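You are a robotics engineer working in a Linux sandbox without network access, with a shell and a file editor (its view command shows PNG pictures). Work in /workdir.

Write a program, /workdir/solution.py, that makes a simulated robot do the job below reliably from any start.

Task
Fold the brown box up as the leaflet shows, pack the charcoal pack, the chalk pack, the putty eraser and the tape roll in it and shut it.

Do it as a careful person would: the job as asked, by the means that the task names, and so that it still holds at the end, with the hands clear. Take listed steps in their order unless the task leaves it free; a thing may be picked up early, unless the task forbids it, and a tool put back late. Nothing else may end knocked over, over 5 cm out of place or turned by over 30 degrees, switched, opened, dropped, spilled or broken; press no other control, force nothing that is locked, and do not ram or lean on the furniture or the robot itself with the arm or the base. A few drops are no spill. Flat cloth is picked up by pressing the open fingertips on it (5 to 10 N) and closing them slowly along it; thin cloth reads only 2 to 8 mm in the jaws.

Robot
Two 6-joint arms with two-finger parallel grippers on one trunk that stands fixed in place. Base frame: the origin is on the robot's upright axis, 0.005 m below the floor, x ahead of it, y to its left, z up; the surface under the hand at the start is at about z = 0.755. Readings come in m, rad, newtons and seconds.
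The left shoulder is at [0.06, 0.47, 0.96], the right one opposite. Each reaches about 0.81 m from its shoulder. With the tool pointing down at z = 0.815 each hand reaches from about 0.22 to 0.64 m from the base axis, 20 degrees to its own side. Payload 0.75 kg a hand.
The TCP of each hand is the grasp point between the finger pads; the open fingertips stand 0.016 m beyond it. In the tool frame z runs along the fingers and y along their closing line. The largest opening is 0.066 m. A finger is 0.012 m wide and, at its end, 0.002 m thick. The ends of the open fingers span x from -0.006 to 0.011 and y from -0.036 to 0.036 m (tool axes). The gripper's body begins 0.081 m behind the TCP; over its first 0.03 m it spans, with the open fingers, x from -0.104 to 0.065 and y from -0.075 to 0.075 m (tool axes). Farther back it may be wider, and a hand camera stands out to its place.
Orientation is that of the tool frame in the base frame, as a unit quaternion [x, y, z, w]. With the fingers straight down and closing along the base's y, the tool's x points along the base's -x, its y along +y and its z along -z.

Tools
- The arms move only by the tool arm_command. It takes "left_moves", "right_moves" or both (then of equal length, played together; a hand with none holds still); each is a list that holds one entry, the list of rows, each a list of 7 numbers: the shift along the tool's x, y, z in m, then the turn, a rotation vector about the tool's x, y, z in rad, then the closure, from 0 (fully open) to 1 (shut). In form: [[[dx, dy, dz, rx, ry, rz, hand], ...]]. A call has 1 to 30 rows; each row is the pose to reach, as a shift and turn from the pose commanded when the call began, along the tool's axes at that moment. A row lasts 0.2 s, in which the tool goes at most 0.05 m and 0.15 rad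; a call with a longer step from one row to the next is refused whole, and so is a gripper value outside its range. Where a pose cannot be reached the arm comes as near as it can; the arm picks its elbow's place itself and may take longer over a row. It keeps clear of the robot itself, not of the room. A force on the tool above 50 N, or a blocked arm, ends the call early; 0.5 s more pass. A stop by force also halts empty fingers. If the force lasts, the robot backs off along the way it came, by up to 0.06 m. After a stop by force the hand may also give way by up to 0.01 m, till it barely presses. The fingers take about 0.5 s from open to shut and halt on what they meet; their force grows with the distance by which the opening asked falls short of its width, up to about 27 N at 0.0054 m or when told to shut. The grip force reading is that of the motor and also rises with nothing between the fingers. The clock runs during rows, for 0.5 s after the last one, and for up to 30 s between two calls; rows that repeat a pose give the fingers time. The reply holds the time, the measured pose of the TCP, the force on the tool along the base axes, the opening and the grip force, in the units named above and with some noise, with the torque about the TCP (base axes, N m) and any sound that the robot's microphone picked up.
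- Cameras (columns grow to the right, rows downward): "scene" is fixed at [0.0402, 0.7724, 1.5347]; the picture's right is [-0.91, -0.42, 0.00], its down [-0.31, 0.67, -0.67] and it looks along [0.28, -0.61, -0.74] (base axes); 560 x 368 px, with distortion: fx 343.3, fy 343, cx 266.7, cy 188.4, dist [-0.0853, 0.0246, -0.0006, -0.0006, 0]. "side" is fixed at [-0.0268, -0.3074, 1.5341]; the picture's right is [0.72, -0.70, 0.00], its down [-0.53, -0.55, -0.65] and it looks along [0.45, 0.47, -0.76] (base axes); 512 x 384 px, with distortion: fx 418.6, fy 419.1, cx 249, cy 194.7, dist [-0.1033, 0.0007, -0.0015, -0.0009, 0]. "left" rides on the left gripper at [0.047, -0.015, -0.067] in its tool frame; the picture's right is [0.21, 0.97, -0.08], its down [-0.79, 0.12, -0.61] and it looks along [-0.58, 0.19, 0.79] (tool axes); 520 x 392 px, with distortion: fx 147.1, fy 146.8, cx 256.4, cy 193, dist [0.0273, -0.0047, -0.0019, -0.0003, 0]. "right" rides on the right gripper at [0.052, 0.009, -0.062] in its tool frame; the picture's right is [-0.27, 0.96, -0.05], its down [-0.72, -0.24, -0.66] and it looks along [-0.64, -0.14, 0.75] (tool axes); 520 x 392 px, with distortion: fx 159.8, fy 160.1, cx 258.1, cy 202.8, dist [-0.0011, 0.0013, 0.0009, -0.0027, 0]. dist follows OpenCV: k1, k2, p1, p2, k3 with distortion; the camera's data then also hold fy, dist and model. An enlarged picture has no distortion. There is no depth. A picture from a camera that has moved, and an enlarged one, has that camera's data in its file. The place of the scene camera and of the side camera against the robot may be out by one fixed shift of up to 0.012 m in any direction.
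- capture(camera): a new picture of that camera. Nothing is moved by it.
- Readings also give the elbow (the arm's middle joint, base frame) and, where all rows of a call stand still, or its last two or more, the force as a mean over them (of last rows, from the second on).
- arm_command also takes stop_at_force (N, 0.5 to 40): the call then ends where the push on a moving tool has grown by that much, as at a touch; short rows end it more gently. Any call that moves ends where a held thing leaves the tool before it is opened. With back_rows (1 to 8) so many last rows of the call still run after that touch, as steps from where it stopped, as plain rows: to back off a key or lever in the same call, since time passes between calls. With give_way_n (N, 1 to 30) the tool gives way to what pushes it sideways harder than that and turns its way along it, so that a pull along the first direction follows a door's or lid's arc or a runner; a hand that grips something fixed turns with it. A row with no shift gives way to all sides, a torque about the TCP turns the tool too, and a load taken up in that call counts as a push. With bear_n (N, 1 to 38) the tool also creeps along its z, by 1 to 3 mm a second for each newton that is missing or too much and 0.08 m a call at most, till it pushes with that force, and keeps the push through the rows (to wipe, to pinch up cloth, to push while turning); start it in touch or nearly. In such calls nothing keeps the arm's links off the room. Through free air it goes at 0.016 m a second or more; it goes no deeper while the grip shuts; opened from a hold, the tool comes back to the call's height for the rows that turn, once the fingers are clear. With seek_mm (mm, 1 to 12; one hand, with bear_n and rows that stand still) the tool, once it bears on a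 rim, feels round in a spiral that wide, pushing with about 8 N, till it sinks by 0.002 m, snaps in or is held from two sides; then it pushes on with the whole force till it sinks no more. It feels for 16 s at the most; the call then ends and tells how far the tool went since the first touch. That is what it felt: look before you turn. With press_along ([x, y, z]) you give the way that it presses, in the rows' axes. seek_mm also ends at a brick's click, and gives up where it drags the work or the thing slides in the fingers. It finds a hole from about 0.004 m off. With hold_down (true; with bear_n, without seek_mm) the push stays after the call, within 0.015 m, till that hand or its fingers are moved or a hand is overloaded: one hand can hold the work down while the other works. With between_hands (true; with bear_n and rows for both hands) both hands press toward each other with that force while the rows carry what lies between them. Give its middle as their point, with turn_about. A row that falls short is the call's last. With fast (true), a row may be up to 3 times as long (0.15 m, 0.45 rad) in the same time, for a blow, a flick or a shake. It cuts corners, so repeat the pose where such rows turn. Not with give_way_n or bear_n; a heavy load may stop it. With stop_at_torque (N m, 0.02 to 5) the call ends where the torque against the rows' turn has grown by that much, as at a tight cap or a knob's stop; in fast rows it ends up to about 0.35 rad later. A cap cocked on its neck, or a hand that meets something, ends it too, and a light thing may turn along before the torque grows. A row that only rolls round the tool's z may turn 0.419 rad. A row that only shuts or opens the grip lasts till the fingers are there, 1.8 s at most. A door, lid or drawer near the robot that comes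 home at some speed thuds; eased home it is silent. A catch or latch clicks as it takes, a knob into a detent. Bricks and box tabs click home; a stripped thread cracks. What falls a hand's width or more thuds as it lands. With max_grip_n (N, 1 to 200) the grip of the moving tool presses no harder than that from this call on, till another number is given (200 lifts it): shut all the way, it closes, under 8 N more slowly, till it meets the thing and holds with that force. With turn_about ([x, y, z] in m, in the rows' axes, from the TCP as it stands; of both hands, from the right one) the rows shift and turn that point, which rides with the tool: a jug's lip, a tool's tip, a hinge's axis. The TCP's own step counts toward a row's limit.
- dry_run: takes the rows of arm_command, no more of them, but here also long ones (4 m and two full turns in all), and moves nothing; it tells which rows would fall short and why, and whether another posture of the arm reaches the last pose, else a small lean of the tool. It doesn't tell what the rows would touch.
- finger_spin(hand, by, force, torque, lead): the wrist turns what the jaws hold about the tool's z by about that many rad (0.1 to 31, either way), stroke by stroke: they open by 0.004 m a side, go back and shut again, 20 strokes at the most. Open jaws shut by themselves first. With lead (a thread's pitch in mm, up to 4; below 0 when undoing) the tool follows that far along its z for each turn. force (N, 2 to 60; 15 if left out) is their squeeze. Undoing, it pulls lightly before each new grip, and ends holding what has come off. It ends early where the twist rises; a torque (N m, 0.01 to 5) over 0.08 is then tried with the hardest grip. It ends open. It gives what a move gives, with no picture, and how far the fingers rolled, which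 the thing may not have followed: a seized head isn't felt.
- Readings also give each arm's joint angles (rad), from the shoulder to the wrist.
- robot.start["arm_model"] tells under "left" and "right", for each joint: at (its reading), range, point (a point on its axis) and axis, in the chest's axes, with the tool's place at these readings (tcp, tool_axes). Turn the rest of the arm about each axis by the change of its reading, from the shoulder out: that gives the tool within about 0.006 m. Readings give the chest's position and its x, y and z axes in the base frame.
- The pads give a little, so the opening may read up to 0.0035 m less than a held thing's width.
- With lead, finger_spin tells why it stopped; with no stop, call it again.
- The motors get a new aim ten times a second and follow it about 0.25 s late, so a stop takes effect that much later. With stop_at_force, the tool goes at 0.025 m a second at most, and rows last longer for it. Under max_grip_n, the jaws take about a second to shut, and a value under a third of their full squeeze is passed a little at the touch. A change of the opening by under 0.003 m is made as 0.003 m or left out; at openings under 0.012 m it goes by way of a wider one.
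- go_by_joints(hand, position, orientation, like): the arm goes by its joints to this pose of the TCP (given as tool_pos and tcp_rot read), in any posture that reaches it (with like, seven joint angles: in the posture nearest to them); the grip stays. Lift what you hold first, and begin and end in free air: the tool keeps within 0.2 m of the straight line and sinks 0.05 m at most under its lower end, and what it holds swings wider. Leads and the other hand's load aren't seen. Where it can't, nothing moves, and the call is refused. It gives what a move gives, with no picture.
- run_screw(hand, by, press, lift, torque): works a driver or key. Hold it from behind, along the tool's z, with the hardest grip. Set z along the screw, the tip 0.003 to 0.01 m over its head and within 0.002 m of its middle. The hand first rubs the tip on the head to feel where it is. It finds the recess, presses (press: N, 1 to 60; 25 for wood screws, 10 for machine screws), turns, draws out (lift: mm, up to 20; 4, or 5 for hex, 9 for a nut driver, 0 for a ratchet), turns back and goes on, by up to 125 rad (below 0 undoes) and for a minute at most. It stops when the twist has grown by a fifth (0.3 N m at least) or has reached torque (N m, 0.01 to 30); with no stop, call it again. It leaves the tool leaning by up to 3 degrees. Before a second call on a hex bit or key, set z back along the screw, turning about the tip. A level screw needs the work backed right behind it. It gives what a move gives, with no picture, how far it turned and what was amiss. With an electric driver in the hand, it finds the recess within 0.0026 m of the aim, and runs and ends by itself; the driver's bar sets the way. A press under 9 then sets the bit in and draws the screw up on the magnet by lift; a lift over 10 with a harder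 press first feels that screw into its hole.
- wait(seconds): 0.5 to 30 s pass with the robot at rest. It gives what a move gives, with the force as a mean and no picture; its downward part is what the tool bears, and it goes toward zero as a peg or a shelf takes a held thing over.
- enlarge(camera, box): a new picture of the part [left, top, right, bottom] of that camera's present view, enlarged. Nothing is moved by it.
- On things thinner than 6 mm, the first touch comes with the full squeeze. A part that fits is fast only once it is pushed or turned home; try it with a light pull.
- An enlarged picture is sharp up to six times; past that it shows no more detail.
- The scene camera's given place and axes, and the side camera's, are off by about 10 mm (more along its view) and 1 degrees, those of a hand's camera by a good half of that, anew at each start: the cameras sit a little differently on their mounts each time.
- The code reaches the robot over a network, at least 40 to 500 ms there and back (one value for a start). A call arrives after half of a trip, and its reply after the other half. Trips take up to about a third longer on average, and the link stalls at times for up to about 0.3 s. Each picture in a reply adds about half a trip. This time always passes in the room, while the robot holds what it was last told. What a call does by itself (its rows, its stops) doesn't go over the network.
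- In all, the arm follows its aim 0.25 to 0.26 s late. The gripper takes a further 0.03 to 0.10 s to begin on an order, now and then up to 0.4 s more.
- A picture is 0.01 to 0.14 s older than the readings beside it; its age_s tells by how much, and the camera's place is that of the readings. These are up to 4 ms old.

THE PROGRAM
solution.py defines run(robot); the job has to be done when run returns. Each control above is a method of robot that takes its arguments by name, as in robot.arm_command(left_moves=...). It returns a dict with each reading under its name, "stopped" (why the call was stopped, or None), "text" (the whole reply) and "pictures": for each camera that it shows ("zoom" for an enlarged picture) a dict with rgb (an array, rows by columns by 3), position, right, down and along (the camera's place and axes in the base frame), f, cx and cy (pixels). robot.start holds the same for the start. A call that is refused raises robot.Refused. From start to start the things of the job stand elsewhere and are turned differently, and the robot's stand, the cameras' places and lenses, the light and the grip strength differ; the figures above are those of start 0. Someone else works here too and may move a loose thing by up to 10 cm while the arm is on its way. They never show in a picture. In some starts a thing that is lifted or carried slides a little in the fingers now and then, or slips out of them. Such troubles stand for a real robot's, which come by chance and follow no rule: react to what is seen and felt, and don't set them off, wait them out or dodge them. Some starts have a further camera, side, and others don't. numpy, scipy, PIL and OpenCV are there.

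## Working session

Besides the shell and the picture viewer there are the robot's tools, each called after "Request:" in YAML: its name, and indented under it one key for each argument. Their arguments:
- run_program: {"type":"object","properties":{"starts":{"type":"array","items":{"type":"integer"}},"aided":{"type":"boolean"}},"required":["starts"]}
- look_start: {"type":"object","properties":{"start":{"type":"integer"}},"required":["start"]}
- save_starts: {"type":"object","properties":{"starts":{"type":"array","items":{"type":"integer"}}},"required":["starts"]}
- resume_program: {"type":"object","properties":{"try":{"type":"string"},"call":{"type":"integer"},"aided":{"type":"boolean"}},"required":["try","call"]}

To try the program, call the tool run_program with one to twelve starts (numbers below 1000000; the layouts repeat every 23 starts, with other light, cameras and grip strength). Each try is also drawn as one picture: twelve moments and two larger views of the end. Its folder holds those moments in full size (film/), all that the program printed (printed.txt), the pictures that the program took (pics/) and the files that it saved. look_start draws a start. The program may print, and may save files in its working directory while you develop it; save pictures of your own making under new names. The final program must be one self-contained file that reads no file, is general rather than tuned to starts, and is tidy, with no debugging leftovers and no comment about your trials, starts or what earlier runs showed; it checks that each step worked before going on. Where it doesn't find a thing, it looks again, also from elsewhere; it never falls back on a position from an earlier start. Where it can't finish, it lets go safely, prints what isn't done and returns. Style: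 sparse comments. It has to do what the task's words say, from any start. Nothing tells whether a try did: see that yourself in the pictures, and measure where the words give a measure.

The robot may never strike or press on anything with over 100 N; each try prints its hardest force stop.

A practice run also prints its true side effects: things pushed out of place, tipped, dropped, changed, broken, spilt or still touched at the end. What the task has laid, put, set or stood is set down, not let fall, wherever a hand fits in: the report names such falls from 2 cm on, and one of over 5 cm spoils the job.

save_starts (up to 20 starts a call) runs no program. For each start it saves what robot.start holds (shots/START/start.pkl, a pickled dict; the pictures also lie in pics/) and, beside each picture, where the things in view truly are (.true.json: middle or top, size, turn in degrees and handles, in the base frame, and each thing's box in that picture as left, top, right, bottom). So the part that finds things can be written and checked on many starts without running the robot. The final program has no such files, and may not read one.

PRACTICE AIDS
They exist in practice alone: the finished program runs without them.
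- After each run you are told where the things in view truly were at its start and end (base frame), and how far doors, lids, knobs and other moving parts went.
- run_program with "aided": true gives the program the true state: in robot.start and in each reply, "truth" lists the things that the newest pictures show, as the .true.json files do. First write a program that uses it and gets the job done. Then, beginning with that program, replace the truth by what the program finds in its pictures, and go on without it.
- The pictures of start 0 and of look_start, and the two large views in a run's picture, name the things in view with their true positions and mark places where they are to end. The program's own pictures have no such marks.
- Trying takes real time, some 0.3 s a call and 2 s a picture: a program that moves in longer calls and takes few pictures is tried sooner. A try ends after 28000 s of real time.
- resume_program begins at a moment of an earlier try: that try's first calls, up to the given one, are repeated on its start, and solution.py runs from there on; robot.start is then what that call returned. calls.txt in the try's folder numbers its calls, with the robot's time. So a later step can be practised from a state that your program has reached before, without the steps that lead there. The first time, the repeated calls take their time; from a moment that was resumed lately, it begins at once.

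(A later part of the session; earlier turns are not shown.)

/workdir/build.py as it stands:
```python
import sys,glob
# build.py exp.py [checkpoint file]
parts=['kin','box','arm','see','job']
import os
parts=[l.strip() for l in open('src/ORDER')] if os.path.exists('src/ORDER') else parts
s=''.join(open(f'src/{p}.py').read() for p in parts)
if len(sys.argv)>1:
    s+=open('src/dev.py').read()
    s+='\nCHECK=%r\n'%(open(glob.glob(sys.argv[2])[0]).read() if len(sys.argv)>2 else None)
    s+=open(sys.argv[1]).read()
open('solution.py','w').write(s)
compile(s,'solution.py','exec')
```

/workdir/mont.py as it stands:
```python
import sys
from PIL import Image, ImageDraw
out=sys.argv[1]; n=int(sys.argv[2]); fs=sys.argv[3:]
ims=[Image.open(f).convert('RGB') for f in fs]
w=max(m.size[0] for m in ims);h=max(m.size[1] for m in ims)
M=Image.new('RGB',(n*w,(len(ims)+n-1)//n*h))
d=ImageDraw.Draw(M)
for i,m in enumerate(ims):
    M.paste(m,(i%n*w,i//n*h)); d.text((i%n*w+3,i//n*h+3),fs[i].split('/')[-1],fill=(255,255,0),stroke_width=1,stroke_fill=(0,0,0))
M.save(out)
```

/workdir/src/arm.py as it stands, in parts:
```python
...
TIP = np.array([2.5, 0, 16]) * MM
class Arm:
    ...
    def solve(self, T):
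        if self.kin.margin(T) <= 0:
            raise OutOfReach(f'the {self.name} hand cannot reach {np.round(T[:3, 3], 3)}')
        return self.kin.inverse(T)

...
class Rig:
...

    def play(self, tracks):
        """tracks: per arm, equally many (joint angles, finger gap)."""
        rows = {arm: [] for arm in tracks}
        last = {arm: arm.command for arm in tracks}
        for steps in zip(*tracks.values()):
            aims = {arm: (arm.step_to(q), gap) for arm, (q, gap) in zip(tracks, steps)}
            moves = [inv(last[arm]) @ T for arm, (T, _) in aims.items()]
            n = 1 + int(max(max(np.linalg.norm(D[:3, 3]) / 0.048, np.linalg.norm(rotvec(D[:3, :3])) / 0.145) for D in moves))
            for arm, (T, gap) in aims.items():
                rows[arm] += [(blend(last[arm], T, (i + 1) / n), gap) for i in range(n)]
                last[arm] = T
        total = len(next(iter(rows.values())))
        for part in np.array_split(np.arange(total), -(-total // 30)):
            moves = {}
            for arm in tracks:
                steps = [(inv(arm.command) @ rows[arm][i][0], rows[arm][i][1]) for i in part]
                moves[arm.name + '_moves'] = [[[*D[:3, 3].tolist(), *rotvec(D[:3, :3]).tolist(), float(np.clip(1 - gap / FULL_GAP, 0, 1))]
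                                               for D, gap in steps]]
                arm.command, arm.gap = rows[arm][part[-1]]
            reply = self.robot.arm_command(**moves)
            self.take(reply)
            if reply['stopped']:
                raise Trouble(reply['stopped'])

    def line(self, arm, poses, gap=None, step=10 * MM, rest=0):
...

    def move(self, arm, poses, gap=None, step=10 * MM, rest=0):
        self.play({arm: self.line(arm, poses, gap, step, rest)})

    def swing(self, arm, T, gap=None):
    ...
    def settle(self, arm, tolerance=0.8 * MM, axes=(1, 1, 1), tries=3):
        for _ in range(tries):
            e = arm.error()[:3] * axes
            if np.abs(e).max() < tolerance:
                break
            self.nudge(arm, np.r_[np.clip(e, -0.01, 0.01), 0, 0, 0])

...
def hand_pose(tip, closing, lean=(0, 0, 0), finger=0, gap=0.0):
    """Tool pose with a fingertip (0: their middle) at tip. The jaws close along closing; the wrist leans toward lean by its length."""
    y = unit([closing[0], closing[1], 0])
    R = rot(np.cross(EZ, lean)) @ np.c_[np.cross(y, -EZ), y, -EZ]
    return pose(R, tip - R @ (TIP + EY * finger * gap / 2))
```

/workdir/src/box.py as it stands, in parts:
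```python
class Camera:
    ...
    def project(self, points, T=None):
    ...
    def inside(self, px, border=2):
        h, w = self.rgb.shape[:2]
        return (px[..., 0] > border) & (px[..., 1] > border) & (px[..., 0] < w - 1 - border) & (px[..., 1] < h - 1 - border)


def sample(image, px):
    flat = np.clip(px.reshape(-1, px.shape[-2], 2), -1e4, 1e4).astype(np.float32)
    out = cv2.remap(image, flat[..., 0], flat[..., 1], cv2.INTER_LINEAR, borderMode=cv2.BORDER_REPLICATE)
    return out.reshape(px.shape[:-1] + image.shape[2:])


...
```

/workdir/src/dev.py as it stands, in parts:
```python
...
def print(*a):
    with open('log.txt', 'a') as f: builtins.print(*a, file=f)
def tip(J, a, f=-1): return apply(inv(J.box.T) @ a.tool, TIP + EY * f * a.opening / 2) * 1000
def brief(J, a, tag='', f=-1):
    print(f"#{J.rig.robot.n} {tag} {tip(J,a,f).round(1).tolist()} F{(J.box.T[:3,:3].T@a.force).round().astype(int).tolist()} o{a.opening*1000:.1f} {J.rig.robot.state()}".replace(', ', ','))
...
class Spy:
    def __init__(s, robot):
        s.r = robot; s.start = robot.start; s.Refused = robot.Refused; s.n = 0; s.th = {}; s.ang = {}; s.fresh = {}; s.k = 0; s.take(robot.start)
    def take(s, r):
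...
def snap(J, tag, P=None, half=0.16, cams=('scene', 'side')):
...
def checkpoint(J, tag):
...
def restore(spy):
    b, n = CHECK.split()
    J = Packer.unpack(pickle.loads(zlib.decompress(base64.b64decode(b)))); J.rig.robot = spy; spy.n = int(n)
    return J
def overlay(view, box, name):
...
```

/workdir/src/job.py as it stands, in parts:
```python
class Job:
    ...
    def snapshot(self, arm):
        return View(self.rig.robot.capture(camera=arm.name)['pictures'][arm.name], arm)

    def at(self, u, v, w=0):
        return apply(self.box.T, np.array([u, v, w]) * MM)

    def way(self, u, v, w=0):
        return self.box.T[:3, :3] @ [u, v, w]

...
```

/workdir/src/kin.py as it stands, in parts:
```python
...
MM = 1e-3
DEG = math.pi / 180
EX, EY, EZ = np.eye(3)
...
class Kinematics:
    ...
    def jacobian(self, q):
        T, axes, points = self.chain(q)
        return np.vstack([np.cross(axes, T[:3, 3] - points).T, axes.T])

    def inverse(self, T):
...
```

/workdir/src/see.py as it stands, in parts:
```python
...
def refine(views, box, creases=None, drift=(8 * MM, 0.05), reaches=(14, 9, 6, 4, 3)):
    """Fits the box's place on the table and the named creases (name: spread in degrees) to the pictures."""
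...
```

```bash
cd /workdir && cat src/see.py src/e2.py
```

```text
class View(Camera):
    def __init__(self, picture, arm=None, shift=None):
        super().__init__(picture)
        self.given, self.arm, self.shift = self.T, arm, shift
        self.q = arm.q.copy() if arm else None
        self.slack = np.zeros(6)
        self.place()

    def place(self):
        if self.arm:
            self.T = self.arm.correction(self.q) @ self.given @ small(self.arm.mount) @ small(self.slack)
        else:
            self.T = self.given @ small(self.shift) @ small(self.slack)
        return self.T

    def edge_profiles(self, px, normal, backed, reach):
        spots = px[:, None] + np.arange(-reach - 5, reach + 6)[None, :, None] * normal[:, None]
        log = sample(self.log, spots)
        blue, warmth = np.exp(log[..., 2]), log[..., 0] - log[..., 2]
        rise = (blue[:, 6:-4] - blue[:, 4:-6]) / np.maximum(blue[:, 7:-3], blue[:, 3:-7])
        cools = np.maximum(warmth[:, :-10], warmth[:, 3:-7]) - warmth[:, 7:-3] > 0.1
        usable = (log[:, :-10, 0] > math.log(90)) & self.inside(spots[:, 5:-5], 4)
        return rise, usable & cools & (rise > 0.06) & ~backed[:, None]

    def match(self, box, reach):
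        index, local, px, normal, backed = box.contour(self)
        if len(index) == 0:
            return index, local, px, normal
        g, ok = self.edge_profiles(px, normal, backed, reach)
        ok[:, [0, -1]] = False
        ok[:, 1:-1] &= (g[:, 1:-1] >= g[:, :-2]) & (g[:, 1:-1] > g[:, 2:])
        score = ok * np.minimum(g, 0.15) * np.exp(-0.5 * (np.arange(-reach, reach + 1) / reach) ** 2)
        i = np.flatnonzero(ok.any(1))
        j = score[i].argmax(1)
        a, b, c = g[i, j - 1], g[i, j], g[i, j + 1]
        shift = j - reach + 0.5 * (a - c) / np.minimum(a - 2 * b + c, -1e-6)
        return index[i], local[i], px[i] + shift[:, None] * normal[i], normal[i]


def twist_of(A, B):
    D = A @ inv(B)
    return np.r_[D[:3, 3], rotvec(D[:3, :3])]


def edge_rows(view, box, matches):
    """Pixel misfits of matched edge points, and how they change with a twist of those points."""
    index, local, target, normal = matches
    frames = box.frames()[EDGE_PANEL[index]]
    P = np.einsum('nij,nj->ni', frames[:, :3, :3], local) + frames[:, :3, 3]
    px = view.project(P)
    g = np.stack([np.sum((view.project(P + 1e-6 * e) - px) * normal, 1) for e in np.eye(3)], 1) / 1e-6
    return np.sum((px - target) * normal, 1), np.c_[g, np.cross(P, g)]


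def shifted(T, x):
    return pose(rot(x[3:]) @ T[:3, :3], T[:3, 3] + x[:3])


def calibrate(views, box, reaches=(20, 14, 9, 6, 4, 3)):
    """Fits joint offsets, camera mounts and the blank's pose to all pictures of the flat blank."""
    start, move = box.T, np.zeros(6)
    blocks = {id(move): (move, np.array([.03, .03, .01, 1e-6, 1e-6, .1]))}
    owned = []
    for v in views:
        own = [(v.slack, np.repeat([0.6 * MM, 0.004] if v.arm else [1e-5, 1e-4], 3))]
        if v.arm:
            own += [(v.arm.offsets, np.array([.01, .01, .012, .03, .03, .04])), (v.arm.mount, np.repeat([4 * MM, 0.007], 3))]
        else:
            own += [(v.shift, np.array([.008, .008, .012, .012, .012, .012]))]
        blocks.update({id(x): (x, s) for x, s in own})
        owned.append([x for x, _ in own])
    slot = {key: np.arange(6 * i, 6 * i + 6) for i, key in enumerate(blocks)}
    sigma = np.concatenate([s for _, s in blocks.values()])
    for reach in reaches:
        matches = [v.match(box, reach) for v in views]
        for _ in range(3):
            H = np.diag(sigma ** -2.0)
            b = np.concatenate([x for x, _ in blocks.values()]) / sigma ** 2
            for v, own, m in zip(views, owned, matches):
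                if len(m[0]) < 15:
                    continue
                base = v.place()
                twists = [twist_of(shifted(start, move + 1e-6 * e), box.T) for e in np.eye(6)]
                for x in own:
                    for k in range(6):
                        x[k] += 1e-6
                        twists.append(-twist_of(v.place(), base))
                        x[k] -= 1e-6
                v.place()
                r, G = edge_rows(v, box, m)
                J = G @ np.array(twists).T / 1e-6
                w = 1 / (1 + (4 * r / reach) ** 2) / max(4, reach ** 2 / 2)
                cols = np.concatenate([slot[id(x)] for x in [move] + own])
                H[np.ix_(cols, cols)] += J.T @ (J * w[:, None])
                b[cols] += J.T @ (w * r)
            step = np.linalg.solve(H, b)
            for key, (x, _) in blocks.items():
                x -= step[slot[key]]
            box.T = shifted(start, move)
            for v in views:
                v.place()


def carried_by(name):
    def above(n):
        return n is not None and (n == name or above(PANELS[n][0]))
    return np.array([above(n) for n in NAMES])


CARRIED = {name: carried_by(name) for name in NAMES}


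def refine(views, box, creases=None, drift=(8 * MM, 0.05), reaches=(14, 9, 6, 4, 3)):
    """Fits the box's place on the table and the named creases (name: spread in degrees) to the pictures."""
    creases = creases or {}
    names, start, first = list(creases), box.T, box.angles
    n = 3 + len(names)
    sigma = np.r_[drift[0], drift[0], drift[1], [creases[k] * DEG for k in names],
                  np.concatenate([np.repeat([0.8 * MM, 0.006] if v.arm else [0.3 * MM, 0.0005], 3) for v in views])]
    x = np.zeros(len(sigma))
    for reach in reaches:
        matches = [v.match(box, reach) for v in views]
        for _ in range(3):
            H, b = np.diag(sigma ** -2.0), x / sigma ** 2
            frames = box.frames()
            twists = [np.r_[EX, 0, 0, 0], np.r_[EY, 0, 0, 0], np.r_[np.cross(box.T[:3, 3], EZ), EZ]]
            for k in names:
                F = frames[NAMES.index(k)]
                axis = F[:3, :3] @ PANELS[k][2]
                twists.append(np.r_[np.cross(apply(F, PANELS[k][1]), axis), axis])
            moved = np.array([CARRIED['base']] * 3 + [CARRIED[k] for k in names] + [CARRIED['base']] * 6).T
            for i, (v, m) in enumerate(zip(views, matches)):
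                if len(m[0]) < 8:
                    continue
                own = [-np.r_[a, 0, 0, 0] for a in v.T[:3, :3].T] + [-np.r_[np.cross(v.T[:3, 3], a), a] for a in v.T[:3, :3].T]
                r, G = edge_rows(v, box, m)
                J = G @ np.array(twists + own).T * moved[EDGE_PANEL[m[0]]]
                w = 1 / (1 + (4 * r / reach) ** 2) / max(4, reach ** 2 / 2)
                cols = np.r_[:n, n + 6 * i:n + 6 * i + 6]
                H[np.ix_(cols, cols)] += J.T @ (J * w[:, None])
                b[cols] += J.T @ (w * r)
            x -= np.linalg.solve(H, b)
            box = Box(shifted(start, np.r_[x[:2], 0, 0, 0, x[2]]), first | {k: first[k] + x[3 + j] / DEG for j, k in enumerate(names)})
            for i, v in enumerate(views):
                v.slack = x[n + 6 * i:n + 6 * i + 6].copy()
                v.place()
    return box
def run(robot):
    spy=Spy(robot);J=restore(spy);rig=J.rig;L,R=rig.left,rig.right
    P=lambda u,w,t=20,g=FULL_GAP: hand_pose(J.at(-u,-10,w),J.way(1,0),J.way(-t,15*0)*DEG,-1,g)
    rig.move(L,[P(141,10)])
    dq=lambda: ((L.aim-L.kin.inverse(L.tool))*1000).round().astype(int).tolist()
    for t,push in ((20,10),(20,14),(25,18)):
        rig.move(L,[P(140,10,t)]);rig.settle(L,axes=(1,1,0))
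        J.box=refine([J.snapshot(L)],J.box)
        rig.move(L,[P(139.5,3,t)]);f0=L.force[2]
        for w in (1,0,-1,-2,-3,-4):
            rig.move(L,[P(139.5,w,t)])
            if L.force[2]>f0+2.5: break
        brief(J,L,f'--- lean {t} touch w{w}')
        w=tip(J,L)[2]-0.5
        L.aim=L.solve(P(139.5,w,t))
        r=45-push
        for a in (0,10,15,20,25,30,40,50,60):
            rig.move(L,[P(91.5+r*math.cos(a*DEG),w+r*math.sin(a*DEG),t)],step=2*MM);brief(J,L,f'a{a} {dq()}')
            if a>=25 and spy.ang['side',-1]<3: break
        else: break
        rig.move(L,[P(143,20,t)]);brief(J,L,'back')
    snap(J,'b',J.at(-120,-10),0.08,('side',))
    checkpoint(J,'up')
    for u,w in ((125,8),(105,22),(93,22),(100,22),(110,15),(130,8),(93,22),(78,22),(110,15),(130,8),(93,22),(78,22),(66,16),(93,22),(130,8),(130,8)): rig.move(L,[P(u,w)],step=4*MM);brief(J,L,f'{u},{w} {dq()}')
    spy.wait(seconds=20);brief(J,L)
    snap(J,'d',J.at(-120,-10),0.16,('side',))
```

View /workdir/start0/pics/000_scene.png

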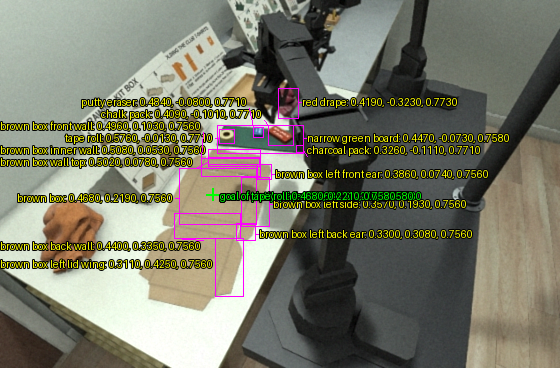

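View /workdir/start0/pics/000_side.png

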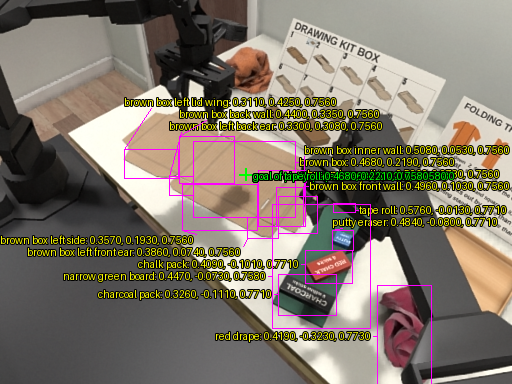

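```bash
cd /workdir && ls v pics runs/008_start2 runs/008_start2/* | head -100; cat runs/008_start2/log.txt | cut -c1-200; python3 -c "
import json
d=json.load(open('shots/0/pics/000_scene.true.json')) if __import__('os').path.exists('shots/0/pics/000_scene.true.json') else None
print(json.dumps(d)[:5000])
"; ls shots/0/pics
```

```text
runs/008_start2/calls.txt
runs/008_start2/ck_up.txt
runs/008_start2/film.png
runs/008_start2/log.txt
runs/008_start2/printed.txt
runs/008_start2/s078_b_side.png
runs/008_start2/s096_d_side.png
runs/008_start2/solution.py

pics:

runs/008_start2:
calls.txt
ck_up.txt
film
film.png
log.txt
pics
printed.txt
s078_b_side.png
s096_d_side.png
solution.py

runs/008_start2/film:
00_82s.png
01_88s.png
02_99s.png
03_104s.png
04_110s.png
05_116s.png
06_130s.png
07_137s.png
08_145s.png
09_154s.png
10_185s.png
11_186s.png

runs/008_start2/pics:
060_left.json
060_left.png
083_left.json
083_left.png
101_zoom.json
101_zoom.png
124_zoom.json
124_zoom.png

v:
a.png
b.png
m_scene0.png
m_scene1.png
m_side0.png
m_side1.png
#52 --- lean 20 touch w-4 [-138.3,-11.2,-0.2] F[-11,16,10] o65.9 box [424,54,745] -11 t0 
#53 a0 [-20,7,-12,-5,-11,2] [-136.7,-11.3,-0.3] F[-22,17,12] o65.9 box [424,54,745] -11 t0 
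#54 a10 [-15,-6,-2,-18,-12,7] [-135.4,-11.6,1.7] F[-10,4,-8] o65.9 box [425,53,745] -12 t0 s-=2
#55 a15 [-17,-12,0,-14,-12,0] [-135.2,-11.8,2.6] F[-8,2,-12] o65.9 box [425,52,745] -12 t0 s-=4
#56 a20 [-17,-11,-3,-16,-8,3] [-134.9,-11.5,5.1] F[-8,0,-12] o65.9 box [425,52,745] -12 t0 s-=7
#57 a25 [-17,-14,-2,-20,-9,4] [-134.6,-11.5,6.5] F[-8,1,-13] o65.9 box [425,52,745] -12 t0 s-=8
#58 a30 [-18,-15,-4,-20,-9,2] [-134.2,-11.5,8.2] F[-9,1,-15] o65.9 box [425,52,745] -12 t0 s-=11
#59 a40 [2,0,4,-11,-10,8] [-118.9,-9.2,22.4] F[0,-2,-8] o65.9 box [428,51,745] -13 t0 
#60 back [-143.0,-9.4,20.2] F[11,-14,-8] o65.9 box [428,51,745] -13 t0 
#68 --- lean 20 touch w-2 [-137.6,-10.9,-0.3] F[-7,7,8] o65.9 box [428,51,745] -13 t0 
#69 a0 [-24,8,-10,-22,-26,29] [-136.9,-11.1,-0.4] F[-31,23,17] o66.2 box [428,51,745] -13 t0 
#70 a10 [-15,-5,-6,-21,-12,12] [-132.7,-10.7,0.2] F[-10,2,-6] o65.9 box [431,49,745] -13 t0 
#71 a15 [-16,-10,-8,-17,-6,6] [-132.7,-10.7,0.2] F[-11,3,-10] o65.9 box [431,49,745] -13 t0 
#72 a20 [-15,-14,-7,-17,-4,9] [-132.0,-10.4,1.1] F[-11,4,-12] o65.9 box [432,48,745] -14 t0 s-=2
#73 a25 [-16,-16,-5,-20,-8,11] [-131.5,-10.5,3.0] F[-11,4,-13] o65.9 box [432,48,745] -14 t0 s-=4
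#74 a30 [-17,-17,-5,-18,-10,9] [-130.7,-10.2,4.8] F[-12,4,-12] o65.9 box [433,48,745] -14 t0 s-=7
#75 a40 [-14,-20,-7,-17,-7,10] [-127.0,-9.0,7.6] F[-10,4,-13] o65.9 box [436,46,745] -15 t0 s-=10
#76 a50 [-15,-22,-8,-22,-9,13] [-125.2,-8.7,9.8] F[-12,2,-14] o65.9 box [437,46,745] -15 t0 s-=13
#77 a60 [-17,-20,-5,-18,-18,13] [-120.5,-8.8,14.6] F[-21,14,-2] o65.9 box [440,44,745] -15 t0 s-=19
CHECKPOINT up call 78
#79 125,8 [2,-10,3,-6,0,6] [-125.5,-9.0,3.8] F[5,-6,3] o65.9 box [441,44,745] -15 t0 s-=6
#80 105,22 [3,-9,13,-10,-8,14] [-103.7,-10.2,20.7] F[-10,12,1] o65.9 box [441,44,745] -15 t0 s-=6
#81 93,22 [1,-2,7,-8,-4,9] [-92.3,-10.9,22.5] F[-13,12,2] o65.9 box [441,44,745] -15 t0 s-=6
#82 100,22 [1,-4,6,0,-1,2] [-98.6,-10.4,21.6] F[14,-15,-5] o65.9 box [441,44,745] -15 t0 s-=6
#83 110,15 [-2,-1,3,5,-2,-8] [-109.6,-11.1,15.5] F[12,-14,-7] o65.9 box [441,44,745] -15 t0 s-=6
#84 130,8 [2,-5,8,-4,-1,6] [-128.3,-11.1,7.7] F[11,-13,-7] o65.9 box [441,44,745] -15 t0 s-=6
#85 93,22 [0,-5,13,-6,-10,12] [-91.8,-11.2,22.7] F[-12,13,3] o65.9 box [441,44,745] -15 t0 s-=6
#86 78,22 [0,-2,10,-5,-10,12] [-77.2,-10.7,23.2] F[-13,13,2] o65.9 box [441,44,745] -15 t0 s-=6
#87 110,15 [-1,-3,7,5,-5,-1] [-108.5,-10.5,15.4] F[13,-13,-6] o65.9 box [441,44,745] -15 t0 s-=6
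#88 130,8 [0,-1,5,-2,-4,4] [-129.3,-10.5,8.4] F[12,-14,-8] o65.9 box [440,44,745] -15 t0 s-=6
#89 93,22 [-1,-3,11,-5,-10,10] [-92.2,-11.2,23.3] F[-12,13,3] o65.9 box [440,44,745] -15 t0 s-=6
#90 78,22 [-2,-4,11,-2,-13,5] [-77.8,-10.8,22.8] F[-12,12,4] o65.9 box [440,44,745] -15 t0 s-=6
#91 66,16 [-2,-3,11,-2,-13,5] [-65.8,-10.7,16.8] F[-14,13,3] o65.9 box [440,44,745] -15 t0 s-=6
#92 93,22 [1,1,1,-2,1,4] [-92.3,-10.5,22.9] F[13,-15,-6] o65.9 box [440,44,745] -15 t0 s-=6
#93 130,8 [0,2,0,4,3,-1] [-129.1,-10.6,9.0] F[12,-13,-8] o65.9 box [440,44,745] -15 t0 s-=6
#94 130,8 [-1,2,-2,10,5,-6] [-129.0,-10.5,8.8] F[12,-13,-7] o65.9 box [440,44,745] -15 t0 s-=6
#95  [-129.0,-10.5,8.8] F[12,-13,-7] o65.9 box [440,44,745] -15 t0 s-=6
{"time_s": 0.0, "things": [{"name": "brown box", "centre": [0.468, 0.219, 0.756], "size": [0.183, 0.193, 0.003], "yaw": 13.0, "tilt": 0, "foot_top_z": [0.755, 0.758], "box": [179, 168, 256, 224]}, {"name": "charcoal pack", "centre": [0.326, -0.111, 0.771], "size": [0.108, 0.035, 0.017], "yaw": 107.0, "tilt": 0, "foot_top_z": [0.762, 0.78], "box": [296, 145, 303, 152]}, {"name": "brown box inside", "top": [0.468, 0.221, 0.758], "size": [0.156, 0.156], "yaw": 13.0}, {"name": "chalk pack", "centre": [0.409, -0.101, 0.771], "size": [0.088, 0.041, 0.017], "yaw": 160.0, "tilt": 0, "foot_top_z": [0.762, 0.779], "box": [268, 125, 293, 145]}, {"name": "putty eraser", "centre": [0.484, -0.08, 0.771], "size": [0.041, 0.032, 0.017], "yaw": 111.0, "tilt": 0, "foot_top_z": [0.762, 0.779], "box": [253, 127, 263, 137]}, {"name": "tape roll", "centre": [0.576, -0.013, 0.771], "size": [0.05, 0.05, 0.018], "yaw": -128.0, "tilt": 0, "foot_top_z": [0.762, 0.78], "box": [219, 129, 234, 143]}, {"name": "narrow green board", "centre": [0.447, -0.073, 0.758], "size": [0.111,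 0.343, 0.007], "yaw": 108.0, "tilt": 0, "foot_top_z": [0.755, 0.762], "box": [217, 125, 303, 153]}, {"name": "red drape", "centre": [0.419, -0.323, 0.773], "corners": [[0.342, -0.379, 0.772], [0.51, -0.407, 0.767], [0.514, -0.273, 0.782], [0.425, -0.226, 0.755]], "top_z": 0.815, "own_corners": [[0.386, -0.309, 0.755], [0.342, -0.379, 0.772], [0.495, -0.379, 0.755], [0.438, -0.234, 0.755]], "lies_open": 0.28, "box": [278, 88, 298, 118]}, {"name": "brown box left side", "centre": [0.357, 0.193, 0.756], "moves": "turns", "axis": [-0.23, 0.97, 0.0], "pivot": [0.379, 0.198, 0.756], "now": 0.0, "shut_open": [90.0, 0.0], "box": [241, 177, 269, 226]}, {"name": "brown box left front ear", "centre": [0.386, 0.074, 0.756], "handles": [[0.4, 0.055, 0.756]], "moves": "turns", "axis": [-0.97, -0.23, 0.0], "pivot": [0.378, 0.102, 0.756], "now": -0.0, "shut_open": [90.0, 0.0], "box": [257, 164, 271, 179]}, {"name": "brown box left back ear", "centre": [0.33, 0.308, 0.756], "handles": [[0.334, 0.329, 0.756]], "moves": "turns", "axis": [0.97, 0.23, 0.0], "pivot": [0.335, 0.283, 0.756], "now": 0.0, "shut_open": [90.0, 0.0], "box": [236, 223, 255, 240]}, {"name": "brown box inner wall", "centre": [0.508, 0.053, 0.756], "handles": [[0.511, 0.04, 0.756]], "moves": "turns", "axis": [-0.97, -0.23, 0.0], "pivot": [0.503, 0.075, 0.756], "now": 0.0, "shut_open": [90.0, 0.0], "box": [208, 149, 260, 164]}, {"name": "brown box front wall", "centre": [0.496, 0.103, 0.756], "moves": "turns", "axis": [-0.97, -0.23, 0.0], "pivot": [0.491, 0.125, 0.756], "now": -0.0, "shut_open": [90.0, 0.0], "box": [201, 158, 260, 176]}, {"name": "brown box wall top", "centre": [0.502, 0.078, 0.756], "moves": "turns", "axis": [-0.97, -0.23, 0.0], "pivot": [0.501, 0.082, 0.756], "now": -0.0, "shut_open": [90.0, 0.0], "box":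 [208, 157, 259, 166]}, {"name": "brown box back wall", "centre": [0.44, 0.335, 0.756], "moves": "turns", "axis": [0.97, 0.23, 0.0], "pivot": [0.446, 0.313, 0.756], "now": -0.0, "shut_open": [90.0, 0.0], "box": [174, 213, 240, 238]}, {"name": "brown box left lid wing", "centre": [0.311, 0.425, 0.756], "handles": [[0.298, 0.432, 0.756]], "moves": "turns", "axis": [-0.23, 0.97, 0.0], "pivot": [0.329, 0.426, 0.756], "now": 0.0, "shut_open": [90.0, 0.0], "box": [215, 238, 243, 296]}]}
000_left.json
000_left.png
000_left.true.json
000_right.json
000_right.png
000_right.true.json
000_scene.json
000_scene.png
000_scene.true.json
000_side.json
000_side.png
000_side.true.json
```

```bash
cd /workdir && ls runs/002_start1 runs/002_start1/pics runs/003_start2 | head -80; python3 mont.py v/a.png 2 runs/008_start2/s078_b_side.png runs/008_start2/s096_d_side.png runs/008_start2/film/08_145s.png runs/008_start2/pics/083_left.png
```

```text
runs/002_start1:
calls.txt
film
film.png
pics
printed.txt
solution.py
z0.pkl
z0.png
z1.pkl
z1.png
z10.pkl
z10.png
z11.pkl
z11.png
z2.pkl
z2.png
z3.pkl
z3.png
z4.pkl
z4.png
z5.pkl
z5.png
z6.pkl
z6.png
z7.pkl
z7.png
z8.pkl
z8.png
z9.pkl
z9.png

runs/002_start1/pics:
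000_left.json
000_left.png
000_right.json
000_right.png
000_scene.json
000_scene.png
000_side.json
000_side.png
001_zoom.json
001_zoom.png
002_zoom.json
002_zoom.png
003_zoom.json
003_zoom.png
004_zoom.json
004_zoom.png
005_zoom.json
005_zoom.png
006_zoom.json
006_zoom.png
007_zoom.json
007_zoom.png
008_zoom.json
008_zoom.png
009_zoom.json
009_zoom.png
010_zoom.json
010_zoom.png
012_zoom.json
012_zoom.png
013_zoom.json
013_zoom.png

runs/003_start2:
calls.txt
film
film.png
g0a.pkl
g0a.png
g0b.pkl
g0b.png
g0c.pkl
g0c.png
g1a.pkl
g1a.png
g1b.pkl
g1b.png
```

View /workdir/v/a.png

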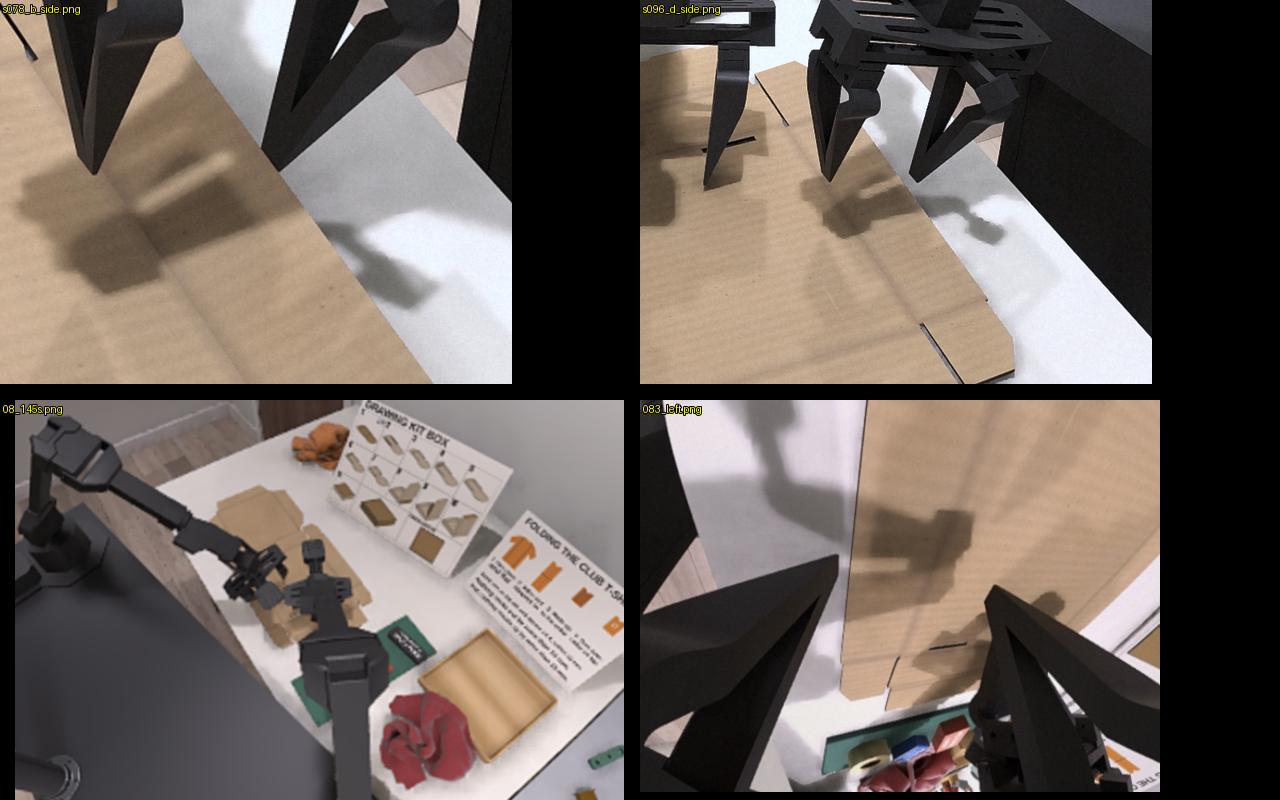

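```bash
cd /workdir && python3 mont.py v/a.png 3 runs/002_start1/z{0,1,2,3,4,5}.png
```

```text
(no output)
```

View /workdir/v/a.png

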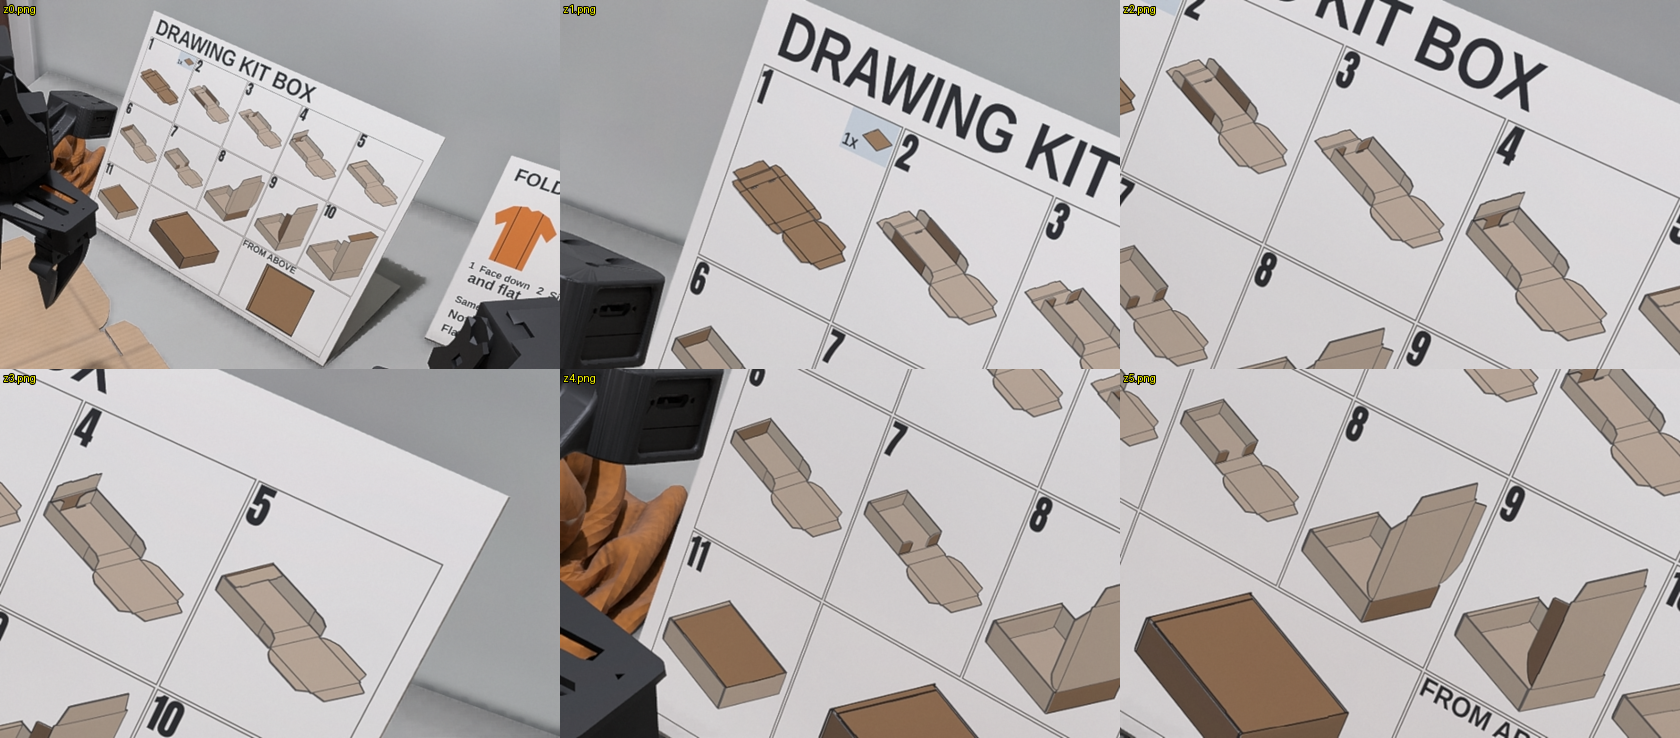

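```bash
cd /workdir && cat > lib.py <<'E'
import pickle, json, glob, os
exec(''.join(open(f'/workdir/src/{p}.py').read() for p in ([l.strip() for l in open('/workdir/src/ORDER')] if os.path.exists('/workdir/src/ORDER') else ['kin','box','arm','see','job'])))
from PIL import Image
np.set_printoptions(suppress=True, linewidth=200, precision=2)
def shot(n):
    s=pickle.load(open(f'/workdir/shots/{n}/start.pkl','rb')); th={}
    for f in glob.glob(f'/workdir/shots/{n}/pics/*.true.json'):
        for t in json.load(open(f))['things']: th[t['name']]=t
    return s,th
E
cat > top.py <<'E'
from lib import *
import sys
cam=sys.argv[1]; tiles=[]
for n in range(20):
    s,th=shot(n); z=th['brown box']['centre'][2]
    c=Camera(s['pictures'][cam]); res=0.0033
    xs=np.arange(0.92,0.08,-res); ys=np.arange(0.95,-0.4,-res)
    P=np.stack(np.broadcast_arrays(xs[:,None],ys[None],z),-1); px=c.project(P)
    im=sample(c.rgb,px)*c.inside(px)[...,None]; im=np.ascontiguousarray(im,np.uint8)
    f=lambda x,y:(int((0.95-y)/res),int((0.92-x)/res))
    for sy,col in ((.47,(0,255,0)),(-.47,(255,0,0))):
        for r in (.59,.74): cv2.circle(im,f(.06,sy),int(r/res),col,1)
    cv2.putText(im,str(n),(3,15),0,0.6,(255,255,0),2); tiles.append(im)
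Image.fromarray(np.vstack([np.hstack(tiles[i:i+4]) for i in range(0,20,4)])).save('v/a.png')
E
python3 top.py scene
```

```text
(no output)
```

View /workdir/v/a.png

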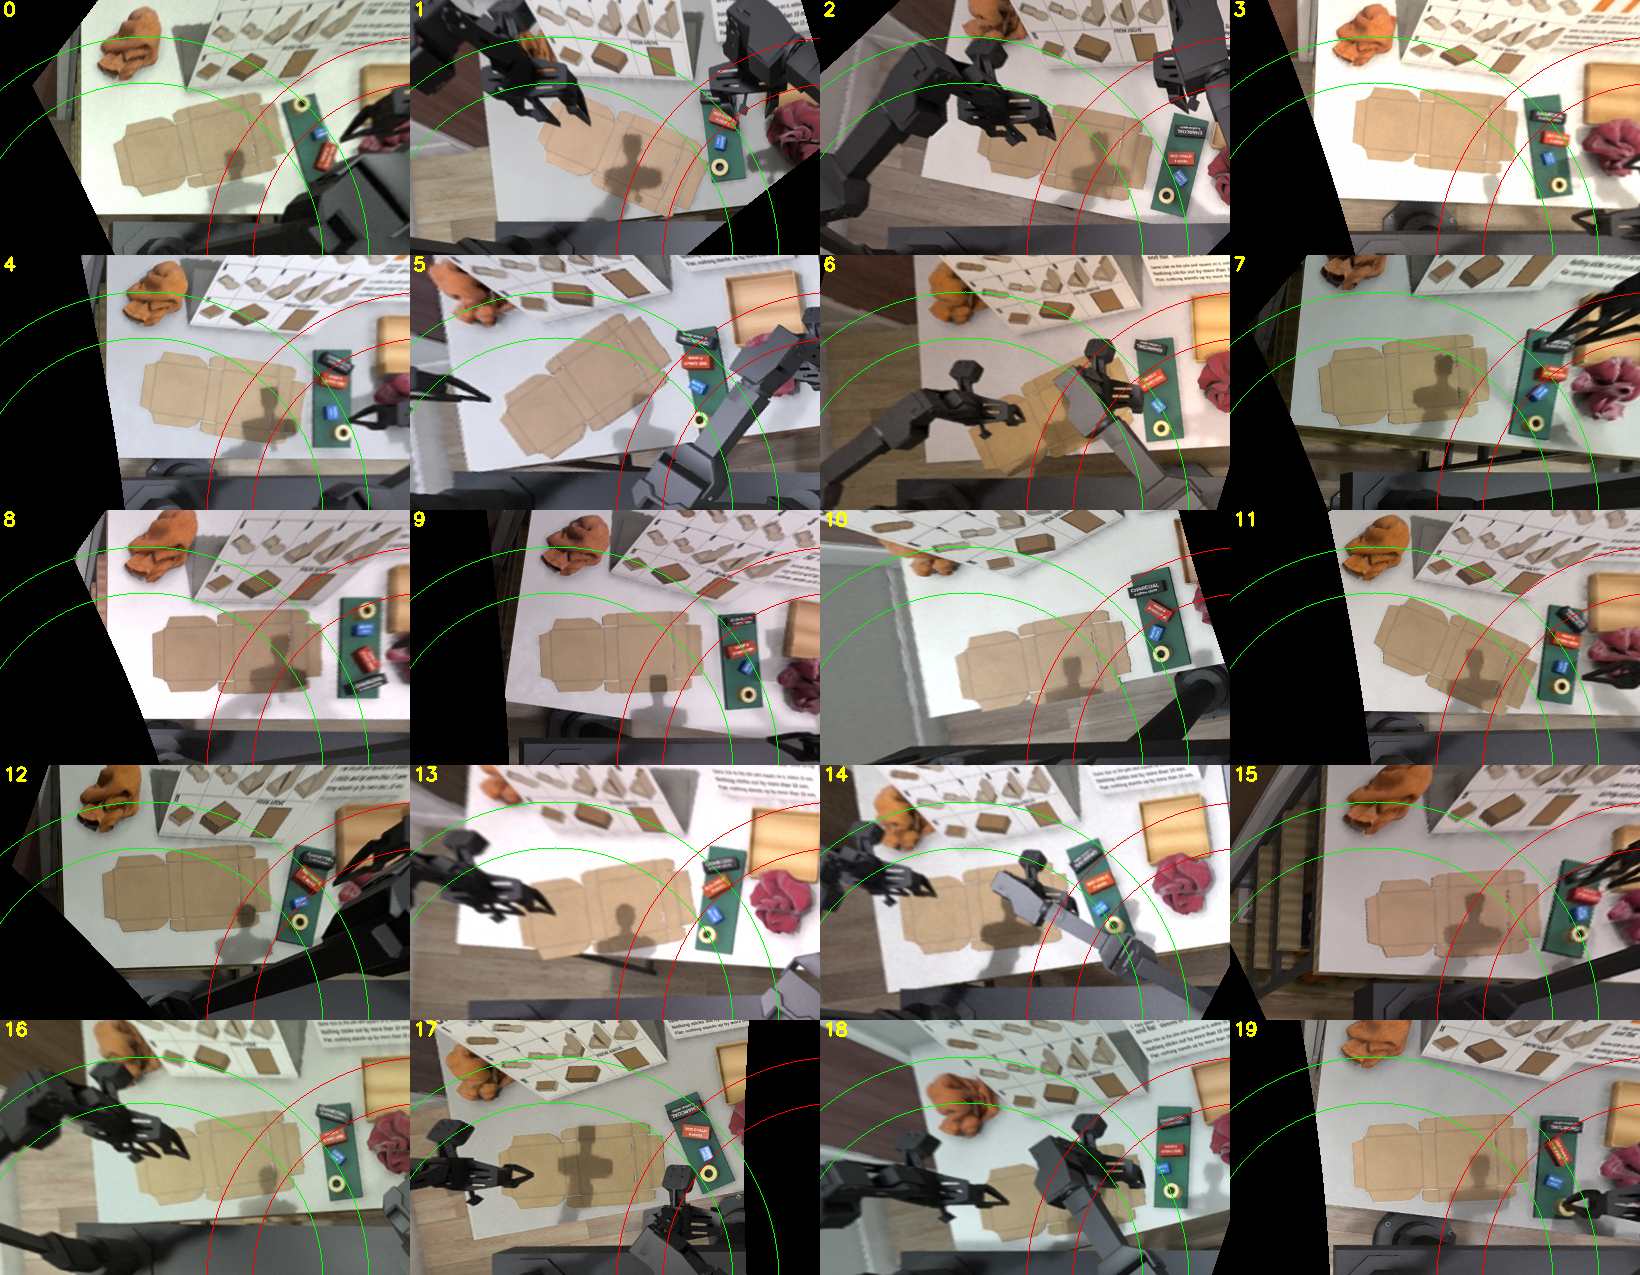

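```bash
cd /workdir && python3 - <<'E'
import re
s=open('src/arm.py').read()
s=s.replace("""    def play(self, tracks):
""","""    def play(self, tracks, **options):
""").replace("self.robot.arm_command(**moves)","self.robot.arm_command(**moves, **options)")
s=s.replace("""    def move(self, arm, poses, gap=None, step=10 * MM, rest=0):
        self.play({arm: self.line(arm, poses, gap, step, rest)})""","""    def move(self, arm, poses, gap=None, step=10 * MM, rest=0, **options):
        self.play({arm: self.line(arm, poses, gap, step, rest)}, **options)""")
open('src/arm.py','w').write(s)
s=open('src/dev.py').read()
s=s.replace("s.k = 0; s.take","s.k = 0; s.rec = []; s.J = None; s.take")
s=s.replace("""            odd = [""","""            s.last = r
            if s.J and name == 'arm_command':
                s.rec.append((s.n, {a.name: a.command for a in s.J.rig.arms.values()}, {x: y for x, y in r.items() if x not in ('pictures', 'truth', 'text')}))
                if s.n % 5 == 0: pickle.dump(s.rec, open('rec.pkl', 'wb'))
            odd = [""")
s=s.replace("spy.n = int(n)\n","spy.n = int(n); spy.J = J\n")
open('src/dev.py','w').write(s)
E
cat > src/e2.py <<'E'
def run(robot):
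    spy=Spy(robot);J=restore(spy);rig=J.rig;L,R=rig.left,rig.right
    L.preload=np.zeros(6);R.preload=np.zeros(6)
    dq=lambda: ((L.aim-L.kin.inverse(L.tool))*1000).round().astype(int).tolist()
    def P(u,w,t,g): return hand_pose(J.at(-u,0,w),J.way(1,0),J.way(t,0)*DEG,+1,g*MM)
    def b(tag): brief(J,L,f'{tag} {dq()} in{tip(J,L,1).round(1).tolist()} g{spy.last["left_grip_force"]}')
    def pressed(poses,gap,F,**k):
        for T in poses:
            q=L.solve(T)
            L.preload=L.kin.jacobian(q).T@np.r_[F,np.cross(T[:3,:3]@(TIP+EY*L.opening/2),F)]/L.STIFFNESS
            rig.play({L:[(q,gap*MM)]*2},**k)
    g=50
    rig.swing(L,P(88.5,50,-2.5,g),g*MM); rig.move(L,[P(88.5,12,-2.5,g)]); rig.settle(L); b('hover')
    J.box=refine([J.snapshot(L)],J.box)
    for w in (5,3,2,1.5): rig.move(L,[P(88.5,w,-2.5,g)]); b(f'w{w}')
    F=-14*EZ
    pressed([P(88.5,1.5,-2.5,g)],g,F/2); b('press')
    pressed([P(88.5,1.5,-2.5,g)],g,F); b('press')
    snap(J,'a',J.at(-110,0),0.07,('side','left'))
    pressed([P(88.5,1.5,-2.5,48)]*2,0,F,max_grip_n=9); b('squeeze')
    for t in (2,6,10,15,20,25,30,35,40,45):
        pressed([P(88.5,1.5,t,47)],0,F); b(f'roll{t}')
    snap(J,'b',J.at(-110,0),0.07,('side','left'))
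    checkpoint(J,'r')
    pressed([P(88.5,1.5,45,55)],55,F/2); b('open')
    rig.move(L,[P(88.5,15,45,65)],65*MM); b('off')
    rig.move(L,[P(88.5,40,20,65)]); b('off')
    checkpoint(J,'o')
E
python3 build.py src/e2.py 'runs/005*/ck_cal.txt'
```

```text
(no output)
```

Request:
resume_program:
  try: "005_start2"
  call: 27
  aided: true

```text
start 2: the program crashed; ended at 90 s after 22 calls; force stops 0; side effects: kit box is still touched; kit box left side is still touched; picture: runs/009_start2/film.png
truly, at the start (base frame, m): brown box middle [0.425, 0.055, 0.745], turned -12.0 degrees; charcoal pack middle [0.48, -0.273, 0.76], turned 85.0 degrees; brown box inside top [0.426, 0.057, 0.746], turned -12.0 degrees; chalk pack middle [0.393, -0.245, 0.76], turned -92.0 degrees; putty eraser middle [0.332, -0.24, 0.759], turned -142.0 degrees; tape roll middle [0.276, -0.197, 0.76], turned 174.0 degrees; brown box left side middle [0.314, 0.078, 0.745], turned to 0.0 degrees (shut 90.0, open 0.0); brown box left front ear middle [0.289, -0.041, 0.745], turned to -0.0 degrees (shut 90.0, open 0.0); brown box front wall middle [0.401, -0.062, 0.745], turned to -0.0 degrees (shut 90.0, open 0.0); brown box wall top middle [0.396, -0.087, 0.745], turned to 0.0 degrees (shut 90.0, open 0.0); brown box inner wall middle [0.391, -0.112, 0.745], turned to 0.0 degrees (shut 90.0, open 0.0); brown box left back ear middle [0.338, 0.194, 0.745], turned to 0.0 degrees (shut 90.0, open 0.0); brown box back wall middle [0.45, 0.172, 0.745], turned to -0.0 degrees (shut 90.0, open 0.0); brown box right side middle [0.537, 0.032, 0.745], turned to 0.0 degrees (shut 90.0, open 0.0); red drape middle [0.322, -0.421, 0.762], its own corners [[0.293, -0.4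, 0.744], [0.235, -0.459, 0.76], [0.382, -0.494, 0.744], [0.361, -0.339, 0.744]], 28% lying open; brown box right front ear middle [0.512, -0.087, 0.745], turned to -0.0 degrees (shut 90.0, open 0.0)
truly, at the end (base frame, m): brown box middle [0.425, 0.055, 0.745], turned -12.0 degrees; charcoal pack middle [0.48, -0.273, 0.76], turned 85.0 degrees; brown box inside top [0.426, 0.057, 0.746], turned -12.0 degrees; chalk pack middle [0.393, -0.245, 0.76], turned -92.0 degrees; putty eraser middle [0.332, -0.24, 0.759], turned -142.0 degrees; tape roll middle [0.276, -0.197, 0.76], turned 174.0 degrees; brown box left side middle [0.32, 0.077, 0.761], turned to 46.6 degrees (shut 90.0, open 0.0); brown box left front ear middle [0.296, -0.042, 0.761], turned to 0.0 degrees (shut 90.0, open 0.0); brown box left back ear middle [0.345, 0.193, 0.761], turned to 0.0 degrees (shut 90.0, open 0.0); brown box front wall middle [0.401, -0.062, 0.745], turned to 0.0 degrees (shut 90.0, open 0.0); brown box back wall middle [0.45, 0.172, 0.745], turned to 0.0 degrees (shut 90.0, open 0.0); brown box wall top middle [0.396, -0.087, 0.745], turned to -0.0 degrees (shut 90.0, open 0.0); brown box inner wall middle [0.39, -0.112, 0.745], turned to -0.0 degrees (shut 90.0, open 0.0); brown box right side middle [0.537, 0.032, 0.745], turned to -0.0 degrees (shut 90.0, open 0.0); brown box right front ear middle [0.512, -0.088, 0.745], turned to -0.0 degrees (shut 90.0, open 0.0); brown box left lid wing middle [0.371, 0.308, 0.745], turned to 0.0 degrees (shut 90.0, open 0.0)
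truly, parts that move: brown box left side turns from 90 (shut) to 0 (open) degrees: 0 at the start, 0 to 46.6 on the way, 46.6 at the end; brown box left front ear turns from 90 (shut) to 0 (open) degrees: -0 at the start, -0 to -0 on the way, 0 at the end; brown box front wall turns from 90 (shut) to 0 (open) degrees: -0 at the start, -0 to -0 on the way, 0 at the end; brown box wall top turns from 90 (shut) to 0 (open) degrees: 0 at the start, 0 to 0 on the way, -0 at the end; brown box inner wall turns from 90 (shut) to 0 (open) degrees: 0 at the start, 0 to 0 on the way, -0 at the end; brown box left back ear turns from 90 (shut) to 0 (open) degrees: 0 at the start, 0 to 0 on the way, 0 at the end; brown box back wall turns from 90 (shut) to 0 (open) degrees: -0 at the start, -0 to -0 on the way, 0 at the end; brown box right side turns from 90 (shut) to 0 (open) degrees: 0 at the start, 0 to 0 on the way, -0 at the end
Traceback (most recent call last):
  File "solution.py", line 732, in run
    pressed([P(88.5,1.5,t,47)],0,F); b(f'roll{t}')
    ~~~~~~~^^^^^^^^^^^^^^^^^^^^^^^^
  File "solution.py", line 719, in pressed
    q=L.solve(T)
  File "solution.py", line 323, in solve
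    raise OutOfReach(f'the {self.name} hand cannot reach {np.round(T[:3, 3], 3)}')
<run_path>.OutOfReach: the left hand cannot reach [0.3 0.1 0.8]
```

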